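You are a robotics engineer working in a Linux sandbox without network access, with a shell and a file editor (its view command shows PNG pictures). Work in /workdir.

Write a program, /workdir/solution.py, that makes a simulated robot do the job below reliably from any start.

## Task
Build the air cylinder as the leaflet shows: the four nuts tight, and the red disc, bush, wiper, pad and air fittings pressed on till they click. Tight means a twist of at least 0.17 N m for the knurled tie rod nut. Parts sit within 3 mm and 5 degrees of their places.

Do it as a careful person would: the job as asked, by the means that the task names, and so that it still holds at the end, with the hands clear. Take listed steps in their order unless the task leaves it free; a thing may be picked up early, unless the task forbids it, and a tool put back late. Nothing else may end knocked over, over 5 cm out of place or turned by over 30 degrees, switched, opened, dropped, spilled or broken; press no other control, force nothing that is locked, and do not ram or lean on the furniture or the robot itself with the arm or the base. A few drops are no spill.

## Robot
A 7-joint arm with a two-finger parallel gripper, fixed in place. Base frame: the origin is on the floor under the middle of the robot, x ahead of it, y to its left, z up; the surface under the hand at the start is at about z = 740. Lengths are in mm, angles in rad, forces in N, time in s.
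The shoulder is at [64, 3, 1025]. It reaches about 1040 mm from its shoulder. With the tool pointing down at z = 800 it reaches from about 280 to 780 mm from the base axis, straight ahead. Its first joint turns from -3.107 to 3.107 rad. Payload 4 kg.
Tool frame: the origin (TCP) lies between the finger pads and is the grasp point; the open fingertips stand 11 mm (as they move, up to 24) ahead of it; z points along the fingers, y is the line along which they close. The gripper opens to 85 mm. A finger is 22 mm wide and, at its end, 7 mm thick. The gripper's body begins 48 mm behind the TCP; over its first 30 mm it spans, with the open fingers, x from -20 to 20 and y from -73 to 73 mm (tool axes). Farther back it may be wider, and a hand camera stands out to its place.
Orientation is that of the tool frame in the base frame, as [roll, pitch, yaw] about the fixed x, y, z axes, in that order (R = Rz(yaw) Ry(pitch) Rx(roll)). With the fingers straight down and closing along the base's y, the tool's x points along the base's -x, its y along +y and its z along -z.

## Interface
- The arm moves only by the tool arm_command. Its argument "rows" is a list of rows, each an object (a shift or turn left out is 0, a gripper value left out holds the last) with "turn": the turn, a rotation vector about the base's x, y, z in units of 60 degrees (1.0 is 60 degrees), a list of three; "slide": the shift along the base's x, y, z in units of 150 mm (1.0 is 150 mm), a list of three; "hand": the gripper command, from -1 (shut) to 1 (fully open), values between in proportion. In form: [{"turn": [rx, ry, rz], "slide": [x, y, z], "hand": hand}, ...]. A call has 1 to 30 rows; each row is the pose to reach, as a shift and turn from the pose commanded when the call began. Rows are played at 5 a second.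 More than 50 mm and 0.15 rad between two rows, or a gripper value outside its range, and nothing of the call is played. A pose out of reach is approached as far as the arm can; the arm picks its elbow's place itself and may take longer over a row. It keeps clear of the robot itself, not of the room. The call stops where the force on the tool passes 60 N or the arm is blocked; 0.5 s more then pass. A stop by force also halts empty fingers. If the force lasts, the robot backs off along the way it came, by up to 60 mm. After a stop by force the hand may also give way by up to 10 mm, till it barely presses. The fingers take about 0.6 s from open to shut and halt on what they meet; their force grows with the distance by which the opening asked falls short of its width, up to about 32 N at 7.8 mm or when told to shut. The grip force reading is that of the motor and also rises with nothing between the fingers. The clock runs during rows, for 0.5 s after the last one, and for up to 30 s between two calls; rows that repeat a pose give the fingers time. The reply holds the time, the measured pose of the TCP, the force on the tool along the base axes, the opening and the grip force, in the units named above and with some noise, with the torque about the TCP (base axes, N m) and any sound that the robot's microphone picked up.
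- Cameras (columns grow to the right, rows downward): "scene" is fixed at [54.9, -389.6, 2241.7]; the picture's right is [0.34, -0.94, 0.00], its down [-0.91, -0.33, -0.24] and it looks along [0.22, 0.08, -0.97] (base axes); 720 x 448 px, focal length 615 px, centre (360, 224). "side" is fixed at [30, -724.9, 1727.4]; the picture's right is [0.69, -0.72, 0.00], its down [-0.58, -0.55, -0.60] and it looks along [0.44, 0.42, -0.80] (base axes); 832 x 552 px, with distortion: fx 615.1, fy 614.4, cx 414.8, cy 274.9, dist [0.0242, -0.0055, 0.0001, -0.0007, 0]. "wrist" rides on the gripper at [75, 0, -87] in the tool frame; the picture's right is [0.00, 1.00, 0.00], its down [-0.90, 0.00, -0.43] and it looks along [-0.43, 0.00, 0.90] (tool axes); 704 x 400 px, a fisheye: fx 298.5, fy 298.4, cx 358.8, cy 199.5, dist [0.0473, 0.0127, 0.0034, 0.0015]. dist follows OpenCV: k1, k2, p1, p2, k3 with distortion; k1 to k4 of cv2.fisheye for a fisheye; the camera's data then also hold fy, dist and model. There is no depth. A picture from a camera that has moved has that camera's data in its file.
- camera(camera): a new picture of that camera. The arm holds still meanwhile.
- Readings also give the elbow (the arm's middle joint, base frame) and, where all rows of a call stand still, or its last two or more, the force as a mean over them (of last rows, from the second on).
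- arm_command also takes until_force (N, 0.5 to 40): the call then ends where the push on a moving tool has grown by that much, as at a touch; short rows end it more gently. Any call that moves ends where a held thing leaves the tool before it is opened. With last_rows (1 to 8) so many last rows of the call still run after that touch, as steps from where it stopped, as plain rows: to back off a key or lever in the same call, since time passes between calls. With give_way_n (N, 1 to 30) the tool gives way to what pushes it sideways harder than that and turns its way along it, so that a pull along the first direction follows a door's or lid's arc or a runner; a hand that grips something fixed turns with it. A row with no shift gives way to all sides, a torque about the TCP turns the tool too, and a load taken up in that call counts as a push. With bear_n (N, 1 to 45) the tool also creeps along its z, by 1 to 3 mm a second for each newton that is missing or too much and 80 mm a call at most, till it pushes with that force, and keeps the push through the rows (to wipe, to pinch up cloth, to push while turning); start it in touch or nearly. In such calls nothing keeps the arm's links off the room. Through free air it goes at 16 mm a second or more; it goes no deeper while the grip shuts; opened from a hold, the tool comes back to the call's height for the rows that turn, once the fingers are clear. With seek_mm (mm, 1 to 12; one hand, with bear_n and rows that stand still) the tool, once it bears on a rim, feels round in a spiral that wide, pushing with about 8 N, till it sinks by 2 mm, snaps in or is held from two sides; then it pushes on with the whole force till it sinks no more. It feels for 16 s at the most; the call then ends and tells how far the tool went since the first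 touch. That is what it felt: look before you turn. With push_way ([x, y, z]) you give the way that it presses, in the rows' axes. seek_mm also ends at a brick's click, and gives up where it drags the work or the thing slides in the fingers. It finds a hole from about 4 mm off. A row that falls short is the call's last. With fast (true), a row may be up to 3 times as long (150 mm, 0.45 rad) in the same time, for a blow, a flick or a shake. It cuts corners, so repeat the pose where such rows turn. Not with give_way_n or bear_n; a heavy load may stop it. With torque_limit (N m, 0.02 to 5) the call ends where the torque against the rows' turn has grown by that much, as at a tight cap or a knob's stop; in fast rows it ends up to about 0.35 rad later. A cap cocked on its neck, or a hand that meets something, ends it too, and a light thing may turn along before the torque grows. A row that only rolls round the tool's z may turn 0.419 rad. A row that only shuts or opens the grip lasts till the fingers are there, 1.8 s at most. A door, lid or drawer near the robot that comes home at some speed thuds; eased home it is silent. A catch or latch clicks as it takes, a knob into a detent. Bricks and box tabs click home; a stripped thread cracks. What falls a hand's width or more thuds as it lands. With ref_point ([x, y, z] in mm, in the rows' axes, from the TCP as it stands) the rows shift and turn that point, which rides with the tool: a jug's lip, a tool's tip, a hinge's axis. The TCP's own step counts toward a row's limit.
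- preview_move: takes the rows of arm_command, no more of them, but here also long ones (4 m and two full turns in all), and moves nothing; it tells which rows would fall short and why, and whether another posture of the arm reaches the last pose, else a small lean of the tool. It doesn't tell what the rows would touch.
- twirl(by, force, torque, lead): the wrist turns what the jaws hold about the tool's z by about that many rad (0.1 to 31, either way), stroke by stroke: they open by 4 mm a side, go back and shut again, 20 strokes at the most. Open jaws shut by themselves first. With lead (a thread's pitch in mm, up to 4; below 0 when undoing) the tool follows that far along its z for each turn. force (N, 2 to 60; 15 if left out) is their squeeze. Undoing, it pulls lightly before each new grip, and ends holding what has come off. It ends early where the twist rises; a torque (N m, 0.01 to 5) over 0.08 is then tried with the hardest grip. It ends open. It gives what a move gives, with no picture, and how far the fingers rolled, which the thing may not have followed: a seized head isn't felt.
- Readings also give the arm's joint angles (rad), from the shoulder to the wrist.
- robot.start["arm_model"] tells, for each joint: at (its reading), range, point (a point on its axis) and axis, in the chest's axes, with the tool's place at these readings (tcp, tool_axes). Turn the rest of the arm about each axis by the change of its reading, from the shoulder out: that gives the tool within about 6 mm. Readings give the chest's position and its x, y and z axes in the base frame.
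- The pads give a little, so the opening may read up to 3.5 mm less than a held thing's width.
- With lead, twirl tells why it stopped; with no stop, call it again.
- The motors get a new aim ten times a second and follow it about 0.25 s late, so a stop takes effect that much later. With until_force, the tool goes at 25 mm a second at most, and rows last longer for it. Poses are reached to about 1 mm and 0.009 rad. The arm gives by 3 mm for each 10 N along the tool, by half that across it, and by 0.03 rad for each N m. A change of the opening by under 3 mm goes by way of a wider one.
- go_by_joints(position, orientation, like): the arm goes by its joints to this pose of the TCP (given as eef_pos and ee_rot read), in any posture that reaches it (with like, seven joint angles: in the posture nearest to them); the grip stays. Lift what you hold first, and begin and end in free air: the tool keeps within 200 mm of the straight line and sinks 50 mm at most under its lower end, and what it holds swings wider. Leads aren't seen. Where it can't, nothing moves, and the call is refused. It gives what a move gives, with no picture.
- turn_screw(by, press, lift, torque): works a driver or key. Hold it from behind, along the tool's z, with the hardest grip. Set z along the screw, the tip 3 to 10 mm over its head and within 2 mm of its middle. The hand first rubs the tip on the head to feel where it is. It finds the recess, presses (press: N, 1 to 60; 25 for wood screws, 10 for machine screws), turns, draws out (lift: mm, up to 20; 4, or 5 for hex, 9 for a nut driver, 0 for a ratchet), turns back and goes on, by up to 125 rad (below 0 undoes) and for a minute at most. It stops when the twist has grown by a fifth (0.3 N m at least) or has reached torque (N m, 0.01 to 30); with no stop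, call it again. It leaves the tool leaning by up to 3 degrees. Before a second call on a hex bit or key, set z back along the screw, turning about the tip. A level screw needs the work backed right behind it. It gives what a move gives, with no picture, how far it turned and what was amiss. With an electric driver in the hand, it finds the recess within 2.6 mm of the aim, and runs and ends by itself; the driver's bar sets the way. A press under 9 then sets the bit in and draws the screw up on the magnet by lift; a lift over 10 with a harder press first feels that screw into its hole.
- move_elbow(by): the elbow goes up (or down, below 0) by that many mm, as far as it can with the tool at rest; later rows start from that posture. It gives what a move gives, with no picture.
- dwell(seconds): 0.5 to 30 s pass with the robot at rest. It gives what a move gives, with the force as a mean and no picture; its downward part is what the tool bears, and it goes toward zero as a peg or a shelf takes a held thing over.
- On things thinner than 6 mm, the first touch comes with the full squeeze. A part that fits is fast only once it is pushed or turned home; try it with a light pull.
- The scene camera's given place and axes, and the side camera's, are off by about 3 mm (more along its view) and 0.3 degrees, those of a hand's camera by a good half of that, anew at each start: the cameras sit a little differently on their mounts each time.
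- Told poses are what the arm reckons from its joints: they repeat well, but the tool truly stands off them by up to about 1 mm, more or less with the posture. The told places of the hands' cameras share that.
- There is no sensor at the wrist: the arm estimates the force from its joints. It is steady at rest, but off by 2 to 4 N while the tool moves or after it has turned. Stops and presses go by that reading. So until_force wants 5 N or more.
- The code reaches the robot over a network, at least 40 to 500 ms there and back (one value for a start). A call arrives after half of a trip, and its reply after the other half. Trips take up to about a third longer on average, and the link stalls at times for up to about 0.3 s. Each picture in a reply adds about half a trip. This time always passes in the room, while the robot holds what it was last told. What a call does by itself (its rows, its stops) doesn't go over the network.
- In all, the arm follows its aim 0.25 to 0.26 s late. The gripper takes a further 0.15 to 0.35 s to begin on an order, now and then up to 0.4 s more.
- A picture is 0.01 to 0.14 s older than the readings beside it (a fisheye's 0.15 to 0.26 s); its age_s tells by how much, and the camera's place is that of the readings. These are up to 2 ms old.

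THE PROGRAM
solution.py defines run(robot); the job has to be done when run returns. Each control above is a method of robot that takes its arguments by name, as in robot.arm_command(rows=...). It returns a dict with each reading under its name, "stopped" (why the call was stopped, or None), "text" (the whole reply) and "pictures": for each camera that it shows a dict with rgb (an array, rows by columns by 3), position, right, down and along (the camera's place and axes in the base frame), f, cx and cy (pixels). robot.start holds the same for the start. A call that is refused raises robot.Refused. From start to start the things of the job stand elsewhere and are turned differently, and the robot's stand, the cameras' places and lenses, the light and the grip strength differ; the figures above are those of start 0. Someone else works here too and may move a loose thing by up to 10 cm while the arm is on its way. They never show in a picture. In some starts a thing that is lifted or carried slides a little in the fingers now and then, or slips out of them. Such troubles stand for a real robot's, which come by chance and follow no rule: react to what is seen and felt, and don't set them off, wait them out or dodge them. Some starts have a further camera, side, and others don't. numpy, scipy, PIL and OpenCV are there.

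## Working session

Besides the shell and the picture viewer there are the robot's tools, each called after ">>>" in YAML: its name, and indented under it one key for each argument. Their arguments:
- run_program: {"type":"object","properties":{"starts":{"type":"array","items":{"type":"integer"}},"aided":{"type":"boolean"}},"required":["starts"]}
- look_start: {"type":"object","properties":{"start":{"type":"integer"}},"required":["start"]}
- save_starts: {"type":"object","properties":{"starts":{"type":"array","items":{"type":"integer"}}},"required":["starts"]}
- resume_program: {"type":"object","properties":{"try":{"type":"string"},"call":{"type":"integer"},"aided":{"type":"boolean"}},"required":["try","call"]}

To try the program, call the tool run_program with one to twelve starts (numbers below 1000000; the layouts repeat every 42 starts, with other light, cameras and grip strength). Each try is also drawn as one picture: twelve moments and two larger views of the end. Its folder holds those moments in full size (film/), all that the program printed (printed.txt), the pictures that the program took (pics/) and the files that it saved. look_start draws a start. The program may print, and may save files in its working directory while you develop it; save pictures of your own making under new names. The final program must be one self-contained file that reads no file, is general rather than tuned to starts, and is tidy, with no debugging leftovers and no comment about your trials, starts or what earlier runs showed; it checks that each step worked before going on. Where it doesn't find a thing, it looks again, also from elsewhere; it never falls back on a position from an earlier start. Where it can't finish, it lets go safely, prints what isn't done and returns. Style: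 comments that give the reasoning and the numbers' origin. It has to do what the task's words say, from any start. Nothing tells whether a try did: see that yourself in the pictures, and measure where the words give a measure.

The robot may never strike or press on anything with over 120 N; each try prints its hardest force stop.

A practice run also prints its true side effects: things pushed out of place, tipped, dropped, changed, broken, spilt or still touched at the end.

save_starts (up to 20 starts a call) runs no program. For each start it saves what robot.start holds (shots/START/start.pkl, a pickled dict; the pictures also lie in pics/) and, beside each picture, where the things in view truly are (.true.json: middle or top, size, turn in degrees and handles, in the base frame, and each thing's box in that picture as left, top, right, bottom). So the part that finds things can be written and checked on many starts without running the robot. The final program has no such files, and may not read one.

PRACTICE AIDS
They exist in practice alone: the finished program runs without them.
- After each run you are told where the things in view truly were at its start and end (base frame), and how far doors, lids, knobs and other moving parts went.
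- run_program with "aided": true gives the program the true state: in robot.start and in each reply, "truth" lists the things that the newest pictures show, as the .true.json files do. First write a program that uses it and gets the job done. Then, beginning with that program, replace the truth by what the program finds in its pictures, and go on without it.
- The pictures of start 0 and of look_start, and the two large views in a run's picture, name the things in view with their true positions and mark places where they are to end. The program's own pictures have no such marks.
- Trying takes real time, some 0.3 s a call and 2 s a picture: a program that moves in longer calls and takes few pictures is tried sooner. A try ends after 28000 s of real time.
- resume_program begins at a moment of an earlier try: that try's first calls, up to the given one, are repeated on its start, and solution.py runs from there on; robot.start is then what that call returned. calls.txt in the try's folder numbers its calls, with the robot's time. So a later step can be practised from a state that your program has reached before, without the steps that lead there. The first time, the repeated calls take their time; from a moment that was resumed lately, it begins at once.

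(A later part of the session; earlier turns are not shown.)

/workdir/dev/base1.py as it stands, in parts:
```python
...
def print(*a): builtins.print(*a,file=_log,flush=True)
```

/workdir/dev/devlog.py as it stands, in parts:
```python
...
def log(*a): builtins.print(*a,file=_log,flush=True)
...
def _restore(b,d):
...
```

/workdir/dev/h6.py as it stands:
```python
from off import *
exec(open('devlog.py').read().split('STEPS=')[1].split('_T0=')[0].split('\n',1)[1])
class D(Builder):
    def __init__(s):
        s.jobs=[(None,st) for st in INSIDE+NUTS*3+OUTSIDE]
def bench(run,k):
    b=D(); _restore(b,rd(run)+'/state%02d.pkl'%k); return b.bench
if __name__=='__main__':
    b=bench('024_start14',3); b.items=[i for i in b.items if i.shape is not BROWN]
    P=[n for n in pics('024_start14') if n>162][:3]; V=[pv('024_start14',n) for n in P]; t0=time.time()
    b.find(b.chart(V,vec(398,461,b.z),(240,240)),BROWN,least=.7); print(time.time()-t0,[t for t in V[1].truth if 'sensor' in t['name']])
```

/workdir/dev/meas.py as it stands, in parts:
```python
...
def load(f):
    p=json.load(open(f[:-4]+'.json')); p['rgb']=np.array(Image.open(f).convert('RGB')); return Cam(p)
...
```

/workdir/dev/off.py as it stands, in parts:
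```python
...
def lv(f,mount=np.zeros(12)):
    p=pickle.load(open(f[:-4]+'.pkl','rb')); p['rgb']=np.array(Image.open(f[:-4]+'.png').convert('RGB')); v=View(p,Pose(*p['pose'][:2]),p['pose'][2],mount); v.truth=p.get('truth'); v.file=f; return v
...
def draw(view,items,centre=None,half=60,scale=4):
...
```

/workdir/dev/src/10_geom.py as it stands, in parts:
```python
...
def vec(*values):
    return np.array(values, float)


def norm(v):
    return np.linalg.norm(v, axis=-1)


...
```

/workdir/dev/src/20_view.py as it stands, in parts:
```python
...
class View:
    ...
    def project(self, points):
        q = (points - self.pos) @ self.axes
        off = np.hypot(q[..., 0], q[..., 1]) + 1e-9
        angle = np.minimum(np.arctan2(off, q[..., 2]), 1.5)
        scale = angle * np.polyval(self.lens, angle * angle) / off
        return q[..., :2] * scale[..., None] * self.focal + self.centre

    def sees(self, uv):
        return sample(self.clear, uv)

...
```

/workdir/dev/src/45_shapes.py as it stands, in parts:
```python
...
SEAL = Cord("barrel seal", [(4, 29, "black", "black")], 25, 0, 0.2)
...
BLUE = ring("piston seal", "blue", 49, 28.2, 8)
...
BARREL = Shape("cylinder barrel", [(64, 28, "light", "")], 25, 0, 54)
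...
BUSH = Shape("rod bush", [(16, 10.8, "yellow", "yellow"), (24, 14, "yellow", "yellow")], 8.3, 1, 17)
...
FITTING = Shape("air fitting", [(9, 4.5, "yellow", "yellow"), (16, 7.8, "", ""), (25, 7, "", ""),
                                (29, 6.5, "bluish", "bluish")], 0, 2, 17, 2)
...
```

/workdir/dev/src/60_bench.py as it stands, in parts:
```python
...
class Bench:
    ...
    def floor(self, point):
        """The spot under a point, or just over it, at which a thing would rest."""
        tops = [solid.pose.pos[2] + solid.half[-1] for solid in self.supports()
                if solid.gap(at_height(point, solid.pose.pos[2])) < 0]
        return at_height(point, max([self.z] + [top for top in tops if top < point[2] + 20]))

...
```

>>> run_program:
  starts: [27,28,29,30,1,2,5,22]
  aided: true

```text
start 27: the program ran to its end; ended at 6899 s after 3969 calls; force stops 2, the hardest at 67 N; side effects: cy nut2 on the floor; picture: runs/041_start27/film.png
truly, at the start (base frame, mm): barrel seal middle [366.0, 588.0, 750.0], turned -38.0 degrees; piston rod middle [412.0, 235.0, 808.0], turned -164.0 degrees; piston seal middle [287.0, 632.0, 750.0], turned -53.0 degrees; sensor ring middle [346.0, 698.0, 743.0], turned -41.0 degrees; cushion ring middle [217.0, 512.0, 743.0], turned -69.0 degrees; cylinder barrel middle [651.0, 322.0, 772.0], turned 10.0 degrees; cylinder head middle [759.0, 209.0, 758.0], turned -120.0 degrees; retaining disc middle [311.0, 502.0, 752.0], turned -45.0 degrees; knurled tie rod nut middle [288.0, 397.0, 751.0], turned -14.0 degrees; knurled tie rod nut middle [454.0, 613.0, 751.0], turned 147.0 degrees; knurled tie rod nut middle [570.0, 109.0, 751.0], turned 87.0 degrees; knurled tie rod nut middle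 [463.0, 177.0, 751.0], turned -125.0 degrees; rod bush middle [529.0, 166.0, 752.0], turned 166.0 degrees; rod wiper ring middle [165.0, 624.0, 749.0], turned -29.0 degrees; pressure pad middle [178.0, 723.0, 752.0], turned -90.0 degrees; air fitting middle [339.0, 333.0, 755.0], turned 19.0 degrees
truly, at the end (base frame, mm): barrel seal middle [467.0, 396.0, 774.0], turned -37.0 degrees; piston rod middle [467.0, 396.0, 835.0], turned -147.0 degrees; piston seal middle [467.0, 396.0, 792.0], turned -125.0 degrees; sensor ring middle [467.0, 396.0, 799.0], turned -78.0 degrees; cushion ring middle [467.0, 396.0, 813.0], turned 8.0 degrees; cylinder barrel middle [466.0, 396.0, 808.0], turned 19.0 degrees; cylinder head middle [477.0, 386.0, 852.0], turned -44.0 degrees; retaining disc middle [467.0, 396.0, 806.0], turned -33.0 degrees; knurled tie rod nut middle [509.0, 396.0, 870.0], turned 75.0 degrees; knurled tie rod nut middle [467.0, 354.0, 870.0], turned -110.0 degrees; knurled tie rod nut middle [471.0, 536.0, 12.0], turned 159.0 degrees; knurled tie rod nut middle [467.0, 438.0, 870.0], turned 7.0 degrees; rod bush middle [442.0, 245.0, 753.0], turned -80.0 degrees; rod wiper ring middle [467.0, 396.0, 874.0], turned -73.0 degrees; pressure pad middle [467.0, 396.0, 903.0], turned 143.0 degrees; air fitting middle [493.0, 367.0, 865.0], turned -159.0 degrees

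start 28: the program ran to its end; ended at 661 s after 375 calls; force stops 0; side effects: none; picture: runs/041_start28/film.png
truly, at the start (base frame, mm): barrel seal middle [570.0, 235.0, 750.0], turned -90.0 degrees; piston rod middle [471.0, -47.0, 808.0], turned 123.0 degrees; piston seal middle [545.0, 328.0, 749.0], turned -76.0 degrees; sensor ring middle [495.0, 442.0, 747.0], turned -92.0 degrees; cushion ring middle [401.0, 201.0, 743.0], turned -112.0 degrees; cylinder barrel middle [375.0, -9.0, 772.0], turned 147.0 degrees; cylinder head middle [706.0, -263.0, 758.0], turned 170.0 degrees; retaining disc middle [475.0, 235.0, 752.0], turned -90.0 degrees; knurled tie rod nut middle [332.0, 194.0, 751.0], turned 139.0 degrees; knurled tie rod nut middle [583.0, 175.0, 751.0], turned 156.0 degrees; knurled tie rod nut middle [407.0, 358.0, 751.0], turned 167.0 degrees; knurled tie rod nut middle [605.0, 123.0, 751.0], turned -71.0 degrees; rod bush middle [369.0, -225.0, 752.0], turned -137.0 degrees; rod wiper ring middle [481.0, 320.0, 752.0], turned -90.0 degrees; pressure pad middle [345.0, 334.0, 752.0], turned 12.0 degrees; air fitting middle [505.0, -254.0, 755.0], turned 59.0 degrees
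truly, at the end (base frame, mm): barrel seal middle [509.0, 50.0, 774.0], turned -90.0 degrees; piston rod middle [510.0, 50.0, 835.0], turned 123.0 degrees; piston seal middle [510.0, 50.0, 792.0], turned -167.0 degrees; sensor ring middle [510.0, 50.0, 799.0], turned -135.0 degrees; cushion ring middle [510.0, 50.0, 813.0], turned 102.0 degrees; cylinder barrel middle [510.0, 50.0, 808.0], turned 146.0 degrees; cylinder head middle [773.0, -92.0, 758.0], turned 29.0 degrees; retaining disc middle [510.0, 50.0, 806.0], turned -78.0 degrees; knurled tie rod nut middle [332.0, 194.0, 751.0], turned 139.0 degrees; knurled tie rod nut middle [583.0, 175.0, 751.0], turned 156.0 degrees; knurled tie rod nut middle [407.0, 358.0, 751.0], turned 167.0 degrees; knurled tie rod nut middle [605.0, 123.0, 751.0], turned -71.0 degrees; rod bush middle [369.0, -225.0, 752.0], turned -137.0 degrees; rod wiper ring middle [481.0, 320.0, 752.0], turned -90.0 degrees; pressure pad middle [345.0, 334.0, 752.0], turned 12.0 degrees; air fitting middle [505.0, -254.0, 755.0], turned 59.0 degrees
Stopped: the cylinder head is nowhere to be seen.
Not done: fit cylinder head (1), fit tie rod nut (4), <lambda> tie rod nut (8), fit rod bush (1), fit rod wiper ring (1), fit pressure pad (1), fit air fitting (2).

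start 29: the program ran to its end; ended at 446 s after 230 calls; force stops 0; side effects: none; picture: runs/041_start29/film.png
truly, at the start (base frame, mm): barrel seal middle [447.0, 535.0, 742.0], turned -53.0 degrees; piston rod middle [603.0, 348.0, 808.0], turned 47.0 degrees; piston seal middle [393.0, 611.0, 744.0], turned -27.0 degrees; sensor ring middle [350.0, 685.0, 743.0], turned -31.0 degrees; cushion ring middle [257.0, 500.0, 751.0], turned -44.0 degrees; cylinder barrel middle [512.0, 457.0, 772.0], turned 175.0 degrees; cylinder head middle [824.0, 178.0, 758.0], turned 48.0 degrees; retaining disc middle [314.0, 431.0, 752.0], turned -49.0 degrees; knurled tie rod nut middle [268.0, 310.0, 751.0], turned 173.0 degrees; knurled tie rod nut middle [589.0, 272.0, 751.0], turned 16.0 degrees; knurled tie rod nut middle [545.0, 46.0, 751.0], turned -158.0 degrees; knurled tie rod nut middle [613.0, 211.0, 751.0], turned -179.0 degrees; rod bush middle [323.0, 297.0, 752.0], turned -132.0 degrees; rod wiper ring middle [217.0, 463.0, 744.0], turned -53.0 degrees; pressure pad middle [203.0, 388.0, 752.0], turned 141.0 degrees; air fitting middle [486.0, 112.0, 755.0], turned 77.0 degrees
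truly, at the end (base frame, mm): barrel seal middle [467.0, 325.0, 774.0], turned -53.0 degrees; piston rod middle [322.0, 264.0, 756.0], turned 16.0 degrees; piston seal middle [485.0, 411.0, 751.0], turned 158.0 degrees; sensor ring middle [350.0, 685.0, 743.0], turned -31.0 degrees; cushion ring middle [257.0, 500.0, 751.0], turned -44.0 degrees; cylinder barrel middle [512.0, 457.0, 772.0], turned 175.0 degrees; cylinder head middle [824.0, 178.0, 758.0], turned 48.0 degrees; retaining disc middle [314.0, 431.0, 752.0], turned -49.0 degrees; knurled tie rod nut middle [267.0, 310.0, 751.0], turned 173.0 degrees; knurled tie rod nut middle [589.0, 272.0, 751.0], turned 16.0 degrees; knurled tie rod nut middle [545.0, 46.0, 751.0], turned -158.0 degrees; knurled tie rod nut middle [613.0, 211.0, 751.0], turned -179.0 degrees; rod bush middle [289.0, 278.0, 752.0], turned -86.0 degrees; rod wiper ring middle [217.0, 463.0, 744.0], turned -53.0 degrees; pressure pad middle [203.0, 388.0, 752.0], turned 141.0 degrees; air fitting middle [486.0, 112.0, 755.0], turned 77.0 degrees
Stopped: the piston seal is nowhere to be seen.
Not done: fit piston seal (1), fit sensor ring (1), fit retaining disc (1), fit cushion ring (1), fit cylinder barrel (1), fit cylinder head (1), fit tie rod nut (4), <lambda> tie rod nut (8), fit rod bush (1), fit rod wiper ring (1), fit pressure pad (1), fit air fitting (2).

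start 30: the program ran to its end; ended at 3431 s after 1365 calls; force stops 0; side effects: none; picture: runs/041_start30/film.png
truly, at the start (base frame, mm): barrel seal middle [631.0, 58.0, 742.0], turned -87.0 degrees; piston rod middle [367.0, -364.0, 808.0], turned 83.0 degrees; piston seal middle [550.0, 265.0, 750.0], turned -93.0 degrees; sensor ring middle [657.0, 250.0, 743.0], turned -112.0 degrees; cushion ring middle [407.0, 99.0, 743.0], turned -56.0 degrees; cylinder barrel middle [354.0, -134.0, 772.0], turned 97.0 degrees; cylinder head middle [709.0, -373.0, 758.0], turned 52.0 degrees; retaining disc middle [474.0, 136.0, 752.0], turned -97.0 degrees; knurled tie rod nut middle [384.0, 189.0, 751.0], turned -166.0 degrees; knurled tie rod nut middle [599.0, -205.0, 751.0], turned -129.0 degrees; knurled tie rod nut middle [620.0, -126.0, 751.0], turned 100.0 degrees; knurled tie rod nut middle [396.0, -236.0, 751.0], turned 93.0 degrees; rod bush middle [596.0, -467.0, 752.0], turned 164.0 degrees; rod wiper ring middle [423.0, 315.0, 744.0], turned -66.0 degrees; pressure pad middle [343.0, -289.0, 752.0], turned -77.0 degrees; air fitting middle [511.0, -192.0, 755.0], turned 112.0 degrees
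truly, at the end (base frame, mm): barrel seal middle [510.0, -50.0, 774.0], turned -86.0 degrees; piston rod middle [510.0, -50.0, 835.0], turned 83.0 degrees; piston seal middle [510.0, -50.0, 792.0], turned -75.0 degrees; sensor ring middle [510.0, -49.0, 799.0], turned -103.0 degrees; cushion ring middle [510.0, -50.0, 813.0], turned -108.0 degrees; cylinder barrel middle [510.0, -50.0, 808.0], turned 96.0 degrees; cylinder head middle [510.0, -65.0, 852.0], turned -89.0 degrees; retaining disc middle [510.0, -50.0, 806.0], turned 25.0 degrees; knurled tie rod nut middle [540.0, -80.0, 870.0], turned -38.0 degrees; knurled tie rod nut middle [480.0, -80.0, 870.0], turned -62.0 degrees; knurled tie rod nut middle [480.0, -20.0, 870.0], turned 177.0 degrees; knurled tie rod nut middle [540.0, -20.0, 870.0], turned -152.0 degrees; rod bush middle [510.0, -50.0, 866.0], turned -123.0 degrees; rod wiper ring middle [510.0, -50.0, 882.0], turned 10.0 degrees; pressure pad middle [510.0, -50.0, 903.0], turned -124.0 degrees; air fitting middle [510.0, -113.0, 757.0], turned 16.0 degrees

start 1: the program ran to its end; ended at 309 s after 148 calls; force stops 0; side effects: none; picture: runs/041_start1/film.png
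truly, at the start (base frame, mm): barrel seal middle [378.0, 499.0, 750.0], turned -45.0 degrees; piston rod middle [704.0, -43.0, 808.0], turned 175.0 degrees; piston seal middle [376.0, 615.0, 744.0], turned -65.0 degrees; sensor ring middle [326.0, 689.0, 743.0], turned -69.0 degrees; cushion ring middle [282.0, 514.0, 743.0], turned -23.0 degrees; cylinder barrel middle [640.0, 327.0, 772.0], turned -171.0 degrees; cylinder head middle [746.0, 165.0, 758.0], turned 39.0 degrees; retaining disc middle [311.0, 431.0, 752.0], turned -45.0 degrees; knurled tie rod nut middle [553.0, 411.0, 751.0], turned -64.0 degrees; knurled tie rod nut middle [495.0, 51.0, 751.0], turned 133.0 degrees; knurled tie rod nut middle [432.0, 160.0, 751.0], turned -141.0 degrees; knurled tie rod nut middle [461.0, 474.0, 751.0], turned 90.0 degrees; rod bush middle [371.0, 250.0, 752.0], turned 81.0 degrees; rod wiper ring middle [242.0, 633.0, 752.0], turned -67.0 degrees; pressure pad middle [45.0, 526.0, 752.0], turned 71.0 degrees; air fitting middle [527.0, 111.0, 755.0], turned -59.0 degrees
truly, at the end (base frame, mm): barrel seal middle [451.0, 349.0, 810.0], turned 81.0 degrees; piston rod middle [704.0, -43.0, 808.0], turned 175.0 degrees; piston seal middle [376.0, 615.0, 744.0], turned -65.0 degrees; sensor ring middle [326.0, 689.0, 743.0], turned -69.0 degrees; cushion ring middle [282.0, 514.0, 743.0], turned -23.0 degrees; cylinder barrel middle [640.0, 327.0, 772.0], turned -171.0 degrees; cylinder head middle [746.0, 165.0, 758.0], turned 39.0 degrees; retaining disc middle [311.0, 431.0, 752.0], turned -45.0 degrees; knurled tie rod nut middle [553.0, 411.0, 751.0], turned -64.0 degrees; knurled tie rod nut middle [495.0, 51.0, 751.0], turned 133.0 degrees; knurled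 tie rod nut middle [432.0, 160.0, 751.0], turned -141.0 degrees; knurled tie rod nut middle [461.0, 474.0, 751.0], turned 90.0 degrees; rod bush middle [371.0, 250.0, 752.0], turned 81.0 degrees; rod wiper ring middle [242.0, 633.0, 752.0], turned -67.0 degrees; pressure pad middle [45.0, 526.0, 752.0], turned 71.0 degrees; air fitting middle [527.0, 111.0, 755.0], turned -59.0 degrees
Stopped: the barrel seal is nowhere to be seen.
Not done: fit barrel seal (1), fit piston rod (1), fit piston seal (1), fit sensor ring (1), fit retaining disc (1), fit cushion ring (1), fit cylinder barrel (1), fit cylinder head (1), fit tie rod nut (4), <lambda> tie rod nut (8), fit rod bush (1), fit rod wiper ring (1), fit pressure pad (1), fit air fitting (2).

start 2: the program ran to its end; ended at 411 s after 209 calls; force stops 0; side effects: none; picture: runs/041_start2/film.png
truly, at the start (base frame, mm): barrel seal middle [449.0, 428.0, 750.0], turned -45.0 degrees; piston rod middle [553.0, -20.0, 808.0], turned 129.0 degrees; piston seal middle [430.0, 511.0, 744.0], turned -45.0 degrees; sensor ring middle [376.0, 579.0, 743.0], turned -43.0 degrees; cushion ring middle [251.0, 372.0, 743.0], turned -76.0 degrees; cylinder barrel middle [865.0, -23.0, 772.0], turned -133.0 degrees; cylinder head middle [754.0, 130.0, 758.0], turned 2.0 degrees; retaining disc middle [382.0, 361.0, 752.0], turned -45.0 degrees; knurled tie rod nut middle [529.0, 82.0, 751.0], turned -128.0 degrees; knurled tie rod nut middle [423.0, 163.0, 751.0], turned -70.0 degrees; knurled tie rod nut middle [508.0, 384.0, 751.0], turned 121.0 degrees; knurled tie rod nut middle [370.0, 127.0, 751.0], turned 33.0 degrees; rod bush middle [427.0, 235.0, 752.0], turned 12.0 degrees;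 rod wiper ring middle [315.0, 325.0, 744.0], turned -62.0 degrees; pressure pad middle [259.0, 263.0, 752.0], turned -155.0 degrees; air fitting middle [625.0, -76.0, 755.0], turned 55.0 degrees
truly, at the end (base frame, mm): barrel seal middle [538.0, 255.0, 774.0], turned -45.0 degrees; piston rod middle [616.0, 99.0, 770.0], turned 43.0 degrees; piston seal middle [535.0, 254.0, 787.0], turned -123.0 degrees; sensor ring middle [537.0, 256.0, 794.0], turned -45.0 degrees; cushion ring middle [251.0, 372.0, 743.0], turned -76.0 degrees; cylinder barrel middle [865.0, -23.0, 772.0], turned -133.0 degrees; cylinder head middle [754.0, 130.0, 758.0], turned 2.0 degrees; retaining disc middle [550.0, 253.0, 801.0], turned -96.0 degrees; knurled tie rod nut middle [529.0, 82.0, 751.0], turned -128.0 degrees; knurled tie rod nut middle [423.0, 163.0, 751.0], turned -70.0 degrees; knurled tie rod nut middle [508.0, 384.0, 751.0], turned 121.0 degrees; knurled tie rod nut middle [370.0, 127.0, 751.0], turned 33.0 degrees; rod bush middle [427.0, 235.0, 752.0], turned 12.0 degrees; rod wiper ring middle [315.0, 325.0, 744.0], turned -62.0 degrees; pressure pad middle [259.0, 263.0, 752.0], turned -155.0 degrees; air fitting middle [625.0, -76.0, 755.0], turned 55.0 degrees
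Stopped: the retaining disc is nowhere to be seen.
Not done: fit retaining disc (1), fit cushion ring (1), fit cylinder barrel (1), fit cylinder head (1), fit tie rod nut (4), <lambda> tie rod nut (8), fit rod bush (1), fit rod wiper ring (1), fit pressure pad (1), fit air fitting (2).

start 5: the program ran to its end; ended at 1603 s after 874 calls; force stops 0; side effects: none; picture: runs/041_start5/film.png
truly, at the start (base frame, mm): barrel seal middle [541.0, 212.0, 748.0], turned -89.0 degrees; piston rod middle [267.0, -35.0, 808.0], turned 24.0 degrees; piston seal middle [517.0, 308.0, 752.0], turned -98.0 degrees; sensor ring middle [613.0, 367.0, 743.0], turned -81.0 degrees; cushion ring middle [360.0, 158.0, 743.0], turned -99.0 degrees; cylinder barrel middle [364.0, 33.0, 772.0], turned -51.0 degrees; cylinder head middle [644.0, -298.0, 758.0], turned -131.0 degrees; retaining disc middle [425.0, 185.0, 752.0], turned -90.0 degrees; knurled tie rod nut middle [589.0, -21.0, 751.0], turned 29.0 degrees; knurled tie rod nut middle [249.0, -204.0, 751.0], turned 74.0 degrees; knurled tie rod nut middle [364.0, 210.0, 751.0], turned -5.0 degrees; knurled tie rod nut middle [344.0, -191.0, 751.0], turned 161.0 degrees; rod bush middle [328.0, -265.0, 752.0], turned -66.0 degrees; rod wiper ring middle [339.0, 260.0, 744.0], turned -116.0 degrees; pressure pad middle [259.0, -140.0, 752.0], turned -23.0 degrees; air fitting middle [523.0, -198.0, 755.0], turned -24.0 degrees
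truly, at the end (base frame, mm): barrel seal middle [460.0, 0.0, 774.0], turned -134.0 degrees; piston rod middle [460.0, 0.0, 835.0], turned -31.0 degrees; piston seal middle [460.0, 0.0, 792.0], turned -162.0 degrees; sensor ring middle [460.0, 0.0, 799.0], turned -136.0 degrees; cushion ring middle [460.0, 0.0, 813.0], turned -56.0 degrees; cylinder barrel middle [424.0, 30.0, 833.0], turned -98.0 degrees; cylinder head middle [644.0, -298.0, 758.0], turned -131.0 degrees; retaining disc middle [460.0, 0.0, 806.0], turned -100.0 degrees; knurled tie rod nut middle [589.0, -21.0, 751.0], turned 29.0 degrees; knurled tie rod nut middle [249.0, -204.0, 751.0], turned 74.0 degrees; knurled tie rod nut middle [364.0, 210.0, 751.0], turned -5.0 degrees; knurled tie rod nut middle [344.0, -191.0, 751.0], turned 161.0 degrees; rod bush middle [328.0, -265.0, 752.0], turned -66.0 degrees; rod wiper ring middle [339.0, 260.0, 744.0], turned -116.0 degrees; pressure pad middle [259.0, -140.0, 752.0], turned -23.0 degrees; air fitting middle [523.0, -198.0, 755.0], turned -24.0 degrees
Stopped: the cylinder barrel could not be got between the fingers.
Not done: fit cylinder barrel (1), fit cylinder head (1), fit tie rod nut (4), <lambda> tie rod nut (8), fit rod bush (1), fit rod wiper ring (1), fit pressure pad (1), fit air fitting (2).

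start 22: the program ran to its end; ended at 471 s after 214 calls; force stops 0; side effects: none; picture: runs/041_start22/film.png
truly, at the start (base frame, mm): barrel seal middle [594.0, 104.0, 746.0], turned -91.0 degrees; piston rod middle [371.0, -54.0, 808.0], turned 90.0 degrees; piston seal middle [665.0, 145.0, 744.0], turned -87.0 degrees; sensor ring middle [570.0, 305.0, 751.0], turned -90.0 degrees; cushion ring middle [397.0, 163.0, 743.0], turned -103.0 degrees; cylinder barrel middle [552.0, -211.0, 772.0], turned -19.0 degrees; cylinder head middle [622.0, -397.0, 758.0], turned 171.0 degrees; retaining disc middle [470.0, 130.0, 752.0], turned -93.0 degrees; knurled tie rod nut middle [675.0, -3.0, 751.0], turned 165.0 degrees; knurled tie rod nut middle [315.0, -329.0, 751.0], turned -80.0 degrees; knurled tie rod nut middle [347.0, 122.0, 751.0], turned 80.0 degrees; knurled tie rod nut middle [415.0, -150.0, 751.0], turned 90.0 degrees; rod bush middle [667.0, -104.0, 752.0], turned 139.0 degrees; rod wiper ring middle [403.0, 281.0, 744.0], turned -113.0 degrees; pressure pad middle [335.0, 190.0, 752.0], turned 178.0 degrees; air fitting middle [317.0, -239.0, 755.0], turned -15.0 degrees
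truly, at the end (base frame, mm): barrel seal middle [544.0, -20.0, 769.0], turned -62.0 degrees; piston rod middle [371.0, -54.0, 808.0], turned 90.0 degrees; piston seal middle [665.0, 145.0, 744.0], turned -87.0 degrees; sensor ring middle [570.0, 305.0, 751.0], turned -90.0 degrees; cushion ring middle [397.0, 163.0, 743.0], turned -103.0 degrees; cylinder barrel middle [552.0, -211.0, 772.0], turned -19.0 degrees; cylinder head middle [622.0, -397.0, 758.0], turned 171.0 degrees; retaining disc middle [470.0, 130.0, 752.0], turned -93.0 degrees; knurled tie rod nut middle [675.0, -3.0, 751.0], turned 165.0 degrees; knurled tie rod nut middle [315.0, -329.0, 751.0], turned -80.0 degrees; knurled tie rod nut middle [347.0, 122.0, 751.0], turned 80.0 degrees; knurled tie rod nut middle [415.0, -150.0, 751.0], turned 90.0 degrees; rod bush middle [667.0, -104.0, 752.0], turned 139.0 degrees; rod wiper ring middle [403.0, 281.0, 744.0], turned -113.0 degrees; pressure pad middle [335.0, 190.0, 752.0], turned 178.0 degrees; air fitting middle [317.0, -239.0, 755.0], turned -15.0 degrees
Stopped: the barrel seal is nowhere to be seen.
Not done: fit barrel seal (1), fit piston rod (1), fit piston seal (1), fit sensor ring (1), fit retaining disc (1), fit cushion ring (1), fit cylinder barrel (1), fit cylinder head (1), fit tie rod nut (4), <lambda> tie rod nut (8), fit rod bush (1), fit rod wiper ring (1), fit pressure pad (1), fit air fitting (2).
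```

```bash
cd /workdir/dev; ./dr 041 all | cut -c1-210
```

```text
041_start1
   0 barrel seal [ 0. 0. 140.] -> [ 5.4 28.6] foot 38.0 tilt 108 pics 47 [] 0 ['barrel seal the barrel seal is nowhere to be seen']
   drops 1
041_start2
   1 piston rod [-36. -62. 162.] -> [ -54.8 -165.7] foot 1.0 tilt 90 pics 2 [] 0 
   4 retaining disc [ 0. 0. 174.] -> [ 7.6 -10.2] foot 57.0 tilt 0 pics 47 [] 0 ['retaining disc the retaining disc is nowhere to be seen']
   drops 2
041_start22
   0 barrel seal [ 0. 0. 153.] -> [33.8 29.4] foot 8.0 tilt 37 pics 80 ['is not where it was'] 1 ['barrel seal the barrel seal is nowhere to be seen']
   drops 1
041_start27
   3 sensor ring [-16. 128. 102.] -> [ -9.5 128.5] foot -1.0 tilt 6 pics 9 [] 0 
   5 cushion ring [ -5. 35. 174.] -> [-11.6 44.3] foot 32.0 tilt 180 pics 13 ['arm did not get through (stopped in row 4: th', 'arm did not get through (stopped in row 4: th'] 2 
   7 cylinder head [-22. 115. 42.] -> [ -5.2 120. ] foot 1.0 tilt 2 pics 6 [] 0 
   8 tie rod nut [ 5. 51. 152.] -> [-157.2 -152.3] foot 0.0 tilt 0 pics 9 [] 0 
   9 tie rod nut [ -46. -106. 126.] -> [144.7 162.4] foot 0.0 tilt 0 pics 58 ['is not where it was'] 1 
   10 tie rod nut [ 15. -1. 186.] -> [-66.1 299.6] foot -5.0 tilt 90 pics 99 ['could not be got between the fing', 'could not be got between the fing', 'could not be got between the fing', 'could not be got bet
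   20 rod bush [-25. -67. 162.] -> [-124. -89.3] foot -9.0 tilt 79 pics 47 [] 0 ['rod bush the rod bush is nowhere to be seen']
   21 rod wiper ring [ 5. 115. 52.] -> [-13.7 105.9] foot 0.0 tilt 0 pics 78 ['does not go home', 'does not go home', 'does not go home', 'does not go home'] 9 ['rod wiper ring the rod wiper ring does not go ho
   22 pressure pad [ -6. 73. 174.] -> [ 30.1 269.9] foot -9.0 tilt 70 pics 96 ['does not go home', 'does not go home', 'does not go home', 'does not go home'] 9 ['pressure pad the pressure pad does not go home'
   23 air fitting [ -0. -58. 174.] -> [ -2.4 -39.8] foot 118.0 tilt 90 pics 94 ['does not go home', 'does not go home', 'does not go home', 'does not go home'] 9 ['air fitting the air fitting does not go home']
   drops 10
041_start28
   2 piston seal [ 24. 69. 172.] -> [ 16.2 209.9] foot 0.0 tilt 0 pics 9 [] 0 
   5 cushion ring [-14. 30. 174.] -> [-106. 170.5] foot 0.0 tilt 180 pics 9 [] 0 
   7 cylinder head [ 135. -142. 138.] -> [ 262.5 -143.3] foot 0.0 tilt 180 pics 75 ['could not be got between the fi', 'is not where it was', 'is not where it was'] 3 ['cylinder head the cylinder head is nowher
   drops 3
041_start29
   1 piston rod [ 0. 0. 128.] -> [-145.7 59.2] foot -20.0 tilt 99 pics 3 [] 0 
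   2 piston seal [ 61. 70. 150.] -> [73.5 47.9] foot -3.0 tilt 161 pics 70 ['is not where it was', 'is not where it was', 'is not where it was'] 3 ['piston seal the piston seal is nowhere to be seen']
   drops 2
041_start30
   2 piston seal [ 22. 55. 190.] -> [ 86.7 177.4] foot -1.0 tilt 167 pics 11 [] 0 
   4 retaining disc [ -1. 32. 182.] -> [ 1.7 232.3] foot 0.0 tilt 0 pics 8 [] 0 
   7 cylinder head [ 20. 139. 84.] -> [ 32.8 127.3] foot -2.0 tilt 5 pics 6 [] 0 
   8 tie rod nut [ 48. 11. 152.] -> [157. -52.5] foot -4.0 tilt 90 pics 13 [] 0 
   9 tie rod nut [-30. -30. 152.] -> [-18. -40.7] foot 118.0 tilt 0 pics 10 [] 0 
   10 tie rod nut [ 30. -30. 186.] -> [ 28. -11.7] foot 118.0 tilt 0 pics 9 [] 0 
   11 tie rod nut [ 1. -27. 186.] -> [ 147.4 -359.5] foot -5.0 tilt 90 pics 106 ["can't be reached", "can't be reached", 'could not be got between the fing', 'could not be got between the fing'] 4 
   20 rod bush [ 47. -77. 161.] -> [ 48.4 -348.7] foot 0.0 tilt 180 pics 31 ['could not be got between the fingers'] 1 
   21 rod wiper ring [ 7. 102. 162.] -> [ 10.8 139.3] foot 0.0 tilt 180 pics 8 [] 0 
   22 pressure pad [ -0. -0. 186.] -> [ -2. -33.7] foot 118.0 tilt 40 pics 15 ['is not where it was'] 1 
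   23 air fitting [ -7. -60. 145.] -> [ 1.1 -142.7] foot 0.0 tilt 0 pics 8 [] 0 
   24 air fitting [ 5. -74. 160.] -> [ 0. -63.7] foot 6.0 tilt 90 pics 146 ['is not where it was', 'is not where it was', "can't be reached", 'is not where it was'] 5 ['air fitting the air fitting is nowhere to
   drops 12
041_start5
   6 cylinder barrel [-38. 16. 185.] -> [-35.9 29.8] foot 47.0 tilt 28 pics 321 ['could not be got between the ', 'could not be got between the ', 'could not be got between the ', 'could not be got between the 
   drops 1
```

```bash
cd /workdir/dev; cat > sl <<'E'
#!/usr/bin/env python
import sys,glob,re
for d in sum([sorted(glob.glob('/workdir/runs/%s*'%a)) for a in sys.argv[1:]],[]):
    try: L=open(d+'/log.txt').read().split('\n')
    except OSError: continue
    for i,l in enumerate(L):
        if l.startswith('JOB'): job=' '.join(l.split(' after')[0].split()[1:])
        if l.startswith('SETBACK') and ('left the tool' in l or 'slipped' in l):
            a='\n'.join(L[i:]).split('HELD')[0].split('JOB')[0]; h=re.findall(r'TRUTH .*? fix (.*) yaw',a)
            print(d.split('/')[-1],job,'->',re.sub(' +',' ',h[-1]) if h else '?')
E
chmod +x sl; ./sl 024 030 031 032 038 039 040
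```

```text
024_start11 17 fit the rod wiper ring -> [ 2.1 283.2] foot 0.0 tilt 0
024_start14 3 fit the sensor ring -> [-15.1 67. ] foot 9.0 tilt 139
030_start14 5 fit cushion ring -> [ 38. 230.3] foot -4.0 tilt 90
030_start3 9 fit tie rod nut -> [-184.9 -225.9] foot 0.0 tilt 0
030_start31 21 fit rod wiper ring -> [-0.5 -0.6] foot 138.0 tilt 0
030_start31 21 fit rod wiper ring -> [-0.5 -0.6] foot 138.0 tilt 0
030_start31 21 fit rod wiper ring -> [-0.5 -0.6] foot 138.0 tilt 0
030_start31 21 fit rod wiper ring -> [-0.5 -0.6] foot 138.0 tilt 0
030_start31 21 fit rod wiper ring -> [-0.5 -0.6] foot 138.0 tilt 0
030_start31 21 fit rod wiper ring -> [-0.5 -0.6] foot 138.0 tilt 0
030_start4 10 fit tie rod nut -> [-88.5 163.6] foot 0.0 tilt 180
038_start11 1 fit piston rod -> [ -4.1 363.2] foot -20.0 tilt 99
038_start14 0 fit barrel seal -> [-0.2 -0.3] foot 32.0 tilt 0
038_start14 7 fit cylinder head -> [ 55. -146.] foot 0.0 tilt 0
038_start14 9 fit tie rod nut -> [-182.6 -198.3] foot 0.0 tilt 180
038_start14 11 fit tie rod nut -> [-160. 83.1] foot 0.0 tilt 180
038_start3 7 fit cylinder head -> [ 72.1 -266.7] foot 0.0 tilt 0
039_start9 2 fit piston seal -> [40.4 68.3] foot 10.0 tilt 0
040_start11 9 fit tie rod nut -> [ 40.4 -263.4] foot 0.0 tilt 180
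040_start16 0 fit barrel seal -> [ -35.9 1437.7] foot -748.0 tilt 90
040_start24 6 fit cylinder barrel -> [-90.2 345. ] foot 0.0 tilt 0
040_start25 2 fit piston seal -> [-0.4 -0.8] foot 48.0 tilt 0
040_start25 10 fit tie rod nut -> [-138.5 -110.7] foot 0.0 tilt 0
040_start8 7 fit cylinder head -> [-43.1 330.4] foot 8.0 tilt 0
```

```bash
cd /workdir/dev
./lf 041_start27 'JOB 10' 'JOB 11' | awk '/DROP/{p=1} p' | grep -B7 -m2 'could not be got' | cut -c1-140; echo; F=1 ./lf 041_start27 'JOB 5' 'JOB 6' | grep -B5 -m1 'did not get through' | cut -c1-170
```

```text
 recheck tie rod nut 2 [208.9 559.84 751.72] moved [ 0.32 -0.36 -0.01] tilt 90.0 s 0.70 False
 #703 4 [246.0, 552.4, 792.5] y2.95 l0.00 -0.79 o 36.0 0.1 t 1406.3 
 TRUTH [208.0, 561.0, 752.0] fix [-66.1 299.6] foot -5.0 tilt 90 yaw -98.0
 recheck tie rod nut 3 [208.62 560.04 751.72] moved [-0.28 0.21 -0. ] tilt 90.0 s 0.71 False
 #705 8 until=6 [224.3, 557.9, 772.1] y2.99 l-0.00 -0.79 o 36.0 0.0 t 1411.6 stopped in row 8: FORCE 
 #706 2 [224.6, 557.9, 772.0] y2.99 l-0.00 -0.79 o 36.0 0.1 t 1412.6 
 #707 2 [246.9, 552.4, 791.6] y2.95 l0.01 -0.78 o 36.0 0.1 t 1413.5 
SETBACK the tie rod nut could not be got between the fingers
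--
 recheck tie rod nut 2 [208.18 559.98 751.72] moved [ 0.06 0.03 -0.01] tilt 90.0 s 0.71 False
 #719 4 [245.8, 554.6, 792.7] y2.99 l-0.00 -0.79 o 35.5 0.0 t 1436.3 
 TRUTH [208.0, 561.0, 752.0] fix [-66.1 299.6] foot -5.0 tilt 90 yaw -98.0
 recheck tie rod nut 3 [208.48 560.11 751.72] moved [ 0.3 0.12 -0. ] tilt 90.0 s 0.73 False
 #721 8 until=6 [224.9, 557.6, 772.1] y2.99 l-0.00 -0.79 o 35.5 0.1 t 1442.7 stopped in row 8: FORCE 
 #722 2 [225.0, 557.6, 772.1] y2.99 l-0.00 -0.79 o 35.5 0.1 t 1443.6 
 #723 2 [246.2, 554.1, 792.4] y3.00 l0.01 -0.78 o 35.5 0.2 t 1444.6 
SETBACK the tie rod nut could not be got between the fingers

 find cushion ring 1.14/0.78@427,418,35,0
 #205 7 [427.6, 418.2, 919.0] y2.88 l0.00 -0.00 F [0.7, -0.6, -1.1] o 46.4 0.1 t 352.2 
 TRUTH [427.0, 419.0, 775.0] fix [-11.6 44.3] foot 32.0 tilt 180 yaw -1.0
 recheck cushion ring 1 [427.36 418.45 774.72] moved [0.07 0.12 0. ] tilt 0.0 s 0.90 False
 #207 5 [425.9, 416.0, 887.6] y2.88 l0.03 0.01 F [-1.1, 1.0, -1.7] o 49.1 0.6 t 355.0 stopped in row 4: the force on the tool passed its limit at 67 N (the readings are f
SETBACK the arm did not get through (stopped in row 4: the force on the tool passed its limit at 67 N (the readings are from after the stop))
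```

```bash
cd /workdir/dev; cat > d1.py <<'E'
from h6 import *
import re
def after_drop(run,job):
    j=[x for x in re.split(r'\n(?=JOB)',open('/workdir/runs/%s/log.txt'%run).read()) if x.startswith('JOB %d '%job)][0]; j=j[j.index('DROP'):]
    return [int(n) for n in re.findall(r'#(\d+) pic',j)],j
def PV(run,n):
    f='/workdir/runs/%s/p%04d.png'%(run,n); return lv(f,pickle.load(open(f[:-4]+'.pkl','rb'))['mount'])
def BE(run,k):
    b=D(); from h6 import _restore; _restore(b,'/workdir/runs/%s/state%02d.pkl'%(run,k)); return b.bench
CASES={'bush':('041_start27',20,BUSH,(442,245,753)),'blue':('041_start29',2,BLUE,(485,411,751)),'fit':('041_start30',24,FITTING,(510,-113,757)),'seal':('041_start22',0,SEAL,(544,-20,769)),'seal2':('041_start1',0,SEAL,(451,349,810)),'barrel':('041_start5',6,BARREL,(424,30,833))}
if __name__=='__main__':
    ims=[]
    for k,(run,job,sh,c) in CASES.items():
        N,j=after_drop(run,job); print(k,re.findall(r'   find %s (.*)'%sh.name,j)[:4],re.findall(r'  recheck .* (tilt.*)',j)[:3])
        V=[PV(run,n) for n in N[:8]]; V=[v for v in V if v.sees(v.project(vec(*c)))]; v=min(V,key=lambda v:norm(v.pos-c))
        h=int(50*300/norm(v.pos-c)); ims.append(cv2.resize(draw(v,[],vec(*c),h,150/h),(300,300)))
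    Image.fromarray(np.vstack([np.hstack(ims[:3]),np.hstack(ims[3:])])).save('/tmp/b.png')
E
python d1.py | cut -c1-420
```

```text
bush ['0.24/0.04@344,413,12,79 0.21/0.00@362,422,12,79 0.20/0.00@384,354,12,79', '0.23/0.06@409,447,22,79 0.17/0.02@388,368,12,79 0.16/0.00@499,345,22,79', '0.30/0.18@443,237,11,0 0.26/0.15@409,451,22,79 0.21/0.13@415,457,22,79', '0.33/0.21@444,239,12,0 0.16/0.15@403,392,22,79 0.16/0.13@390,377,12,79'] []
blue ['0.70/0.60@485,409,10,17 0.45/0.44@485,407,11,46', '0.87/0.64@485,410,10,17 0.54/0.41@482,408,13,58', '0.52/0.39@484,409,16,12 0.39/0.16@485,410,10,17', '0.16/0.15@485,390,25,88 0.14/0.03@500,376,26,0'] ['tilt 18.3 s 0.20 True', 'tilt 18.3 s 0.19 True', 'tilt 17.8 s 0.04 True']
fit ['0.31/0.22@541,-45,125,90 0.29/0.16@545,-37,125,89 0.16/0.07@476,-49,125,90', '0.64/0.45@509,-111,17,90 0.42/0.32@504,-109,10,75 0.41/0.29@498,-87,17,99', '0.68/0.46@509,-111,17,90 0.61/0.49@509,-110,14,85 0.40/0.19@508,-97,24,0', '0.64/0.46@509,-106,9,72 0.56/0.28@503,-100,24,0 0.49/0.28@507,-109,17,90'] ['tilt 0.0 s 0.05 True', 'tilt 90.0 s 0.34 True', 'tilt 47.4 s 0.02 True']
seal ['0.41/0.50@506,-89,59,85 0.18/0.23@502,-29,63,52 0.14/0.15@493,-32,34,0', '0.35/0.24@553,-15,6,12 0.29/0.30@547,-19,61,65', '', ''] ['tilt 0.0 s 0.01 True']
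seal2 ['0.17/0.13@467,299,12,0 0.14/0.06@485,316,12,0 0.12/0.15@495,308,67,85', '', '', ''] []
barrel ['0.21/0.13@424,-40,59,87 0.03/0.00@471,14,102,0', '', '0.66/0.49@411,-191,50,90 0.64/0.48@411,-155,50,90 0.44/0.33@216,223,27,90', '0.37/0.37@405,-330,45,84 0.35/0.21@411,-162,50,90 0.26/0.32@405,-275,45,84'] ['tilt 90.0 s 0.35 False', 'tilt 90.0 s 0.41 False', 'tilt 90.0 s 0.41 False']
```

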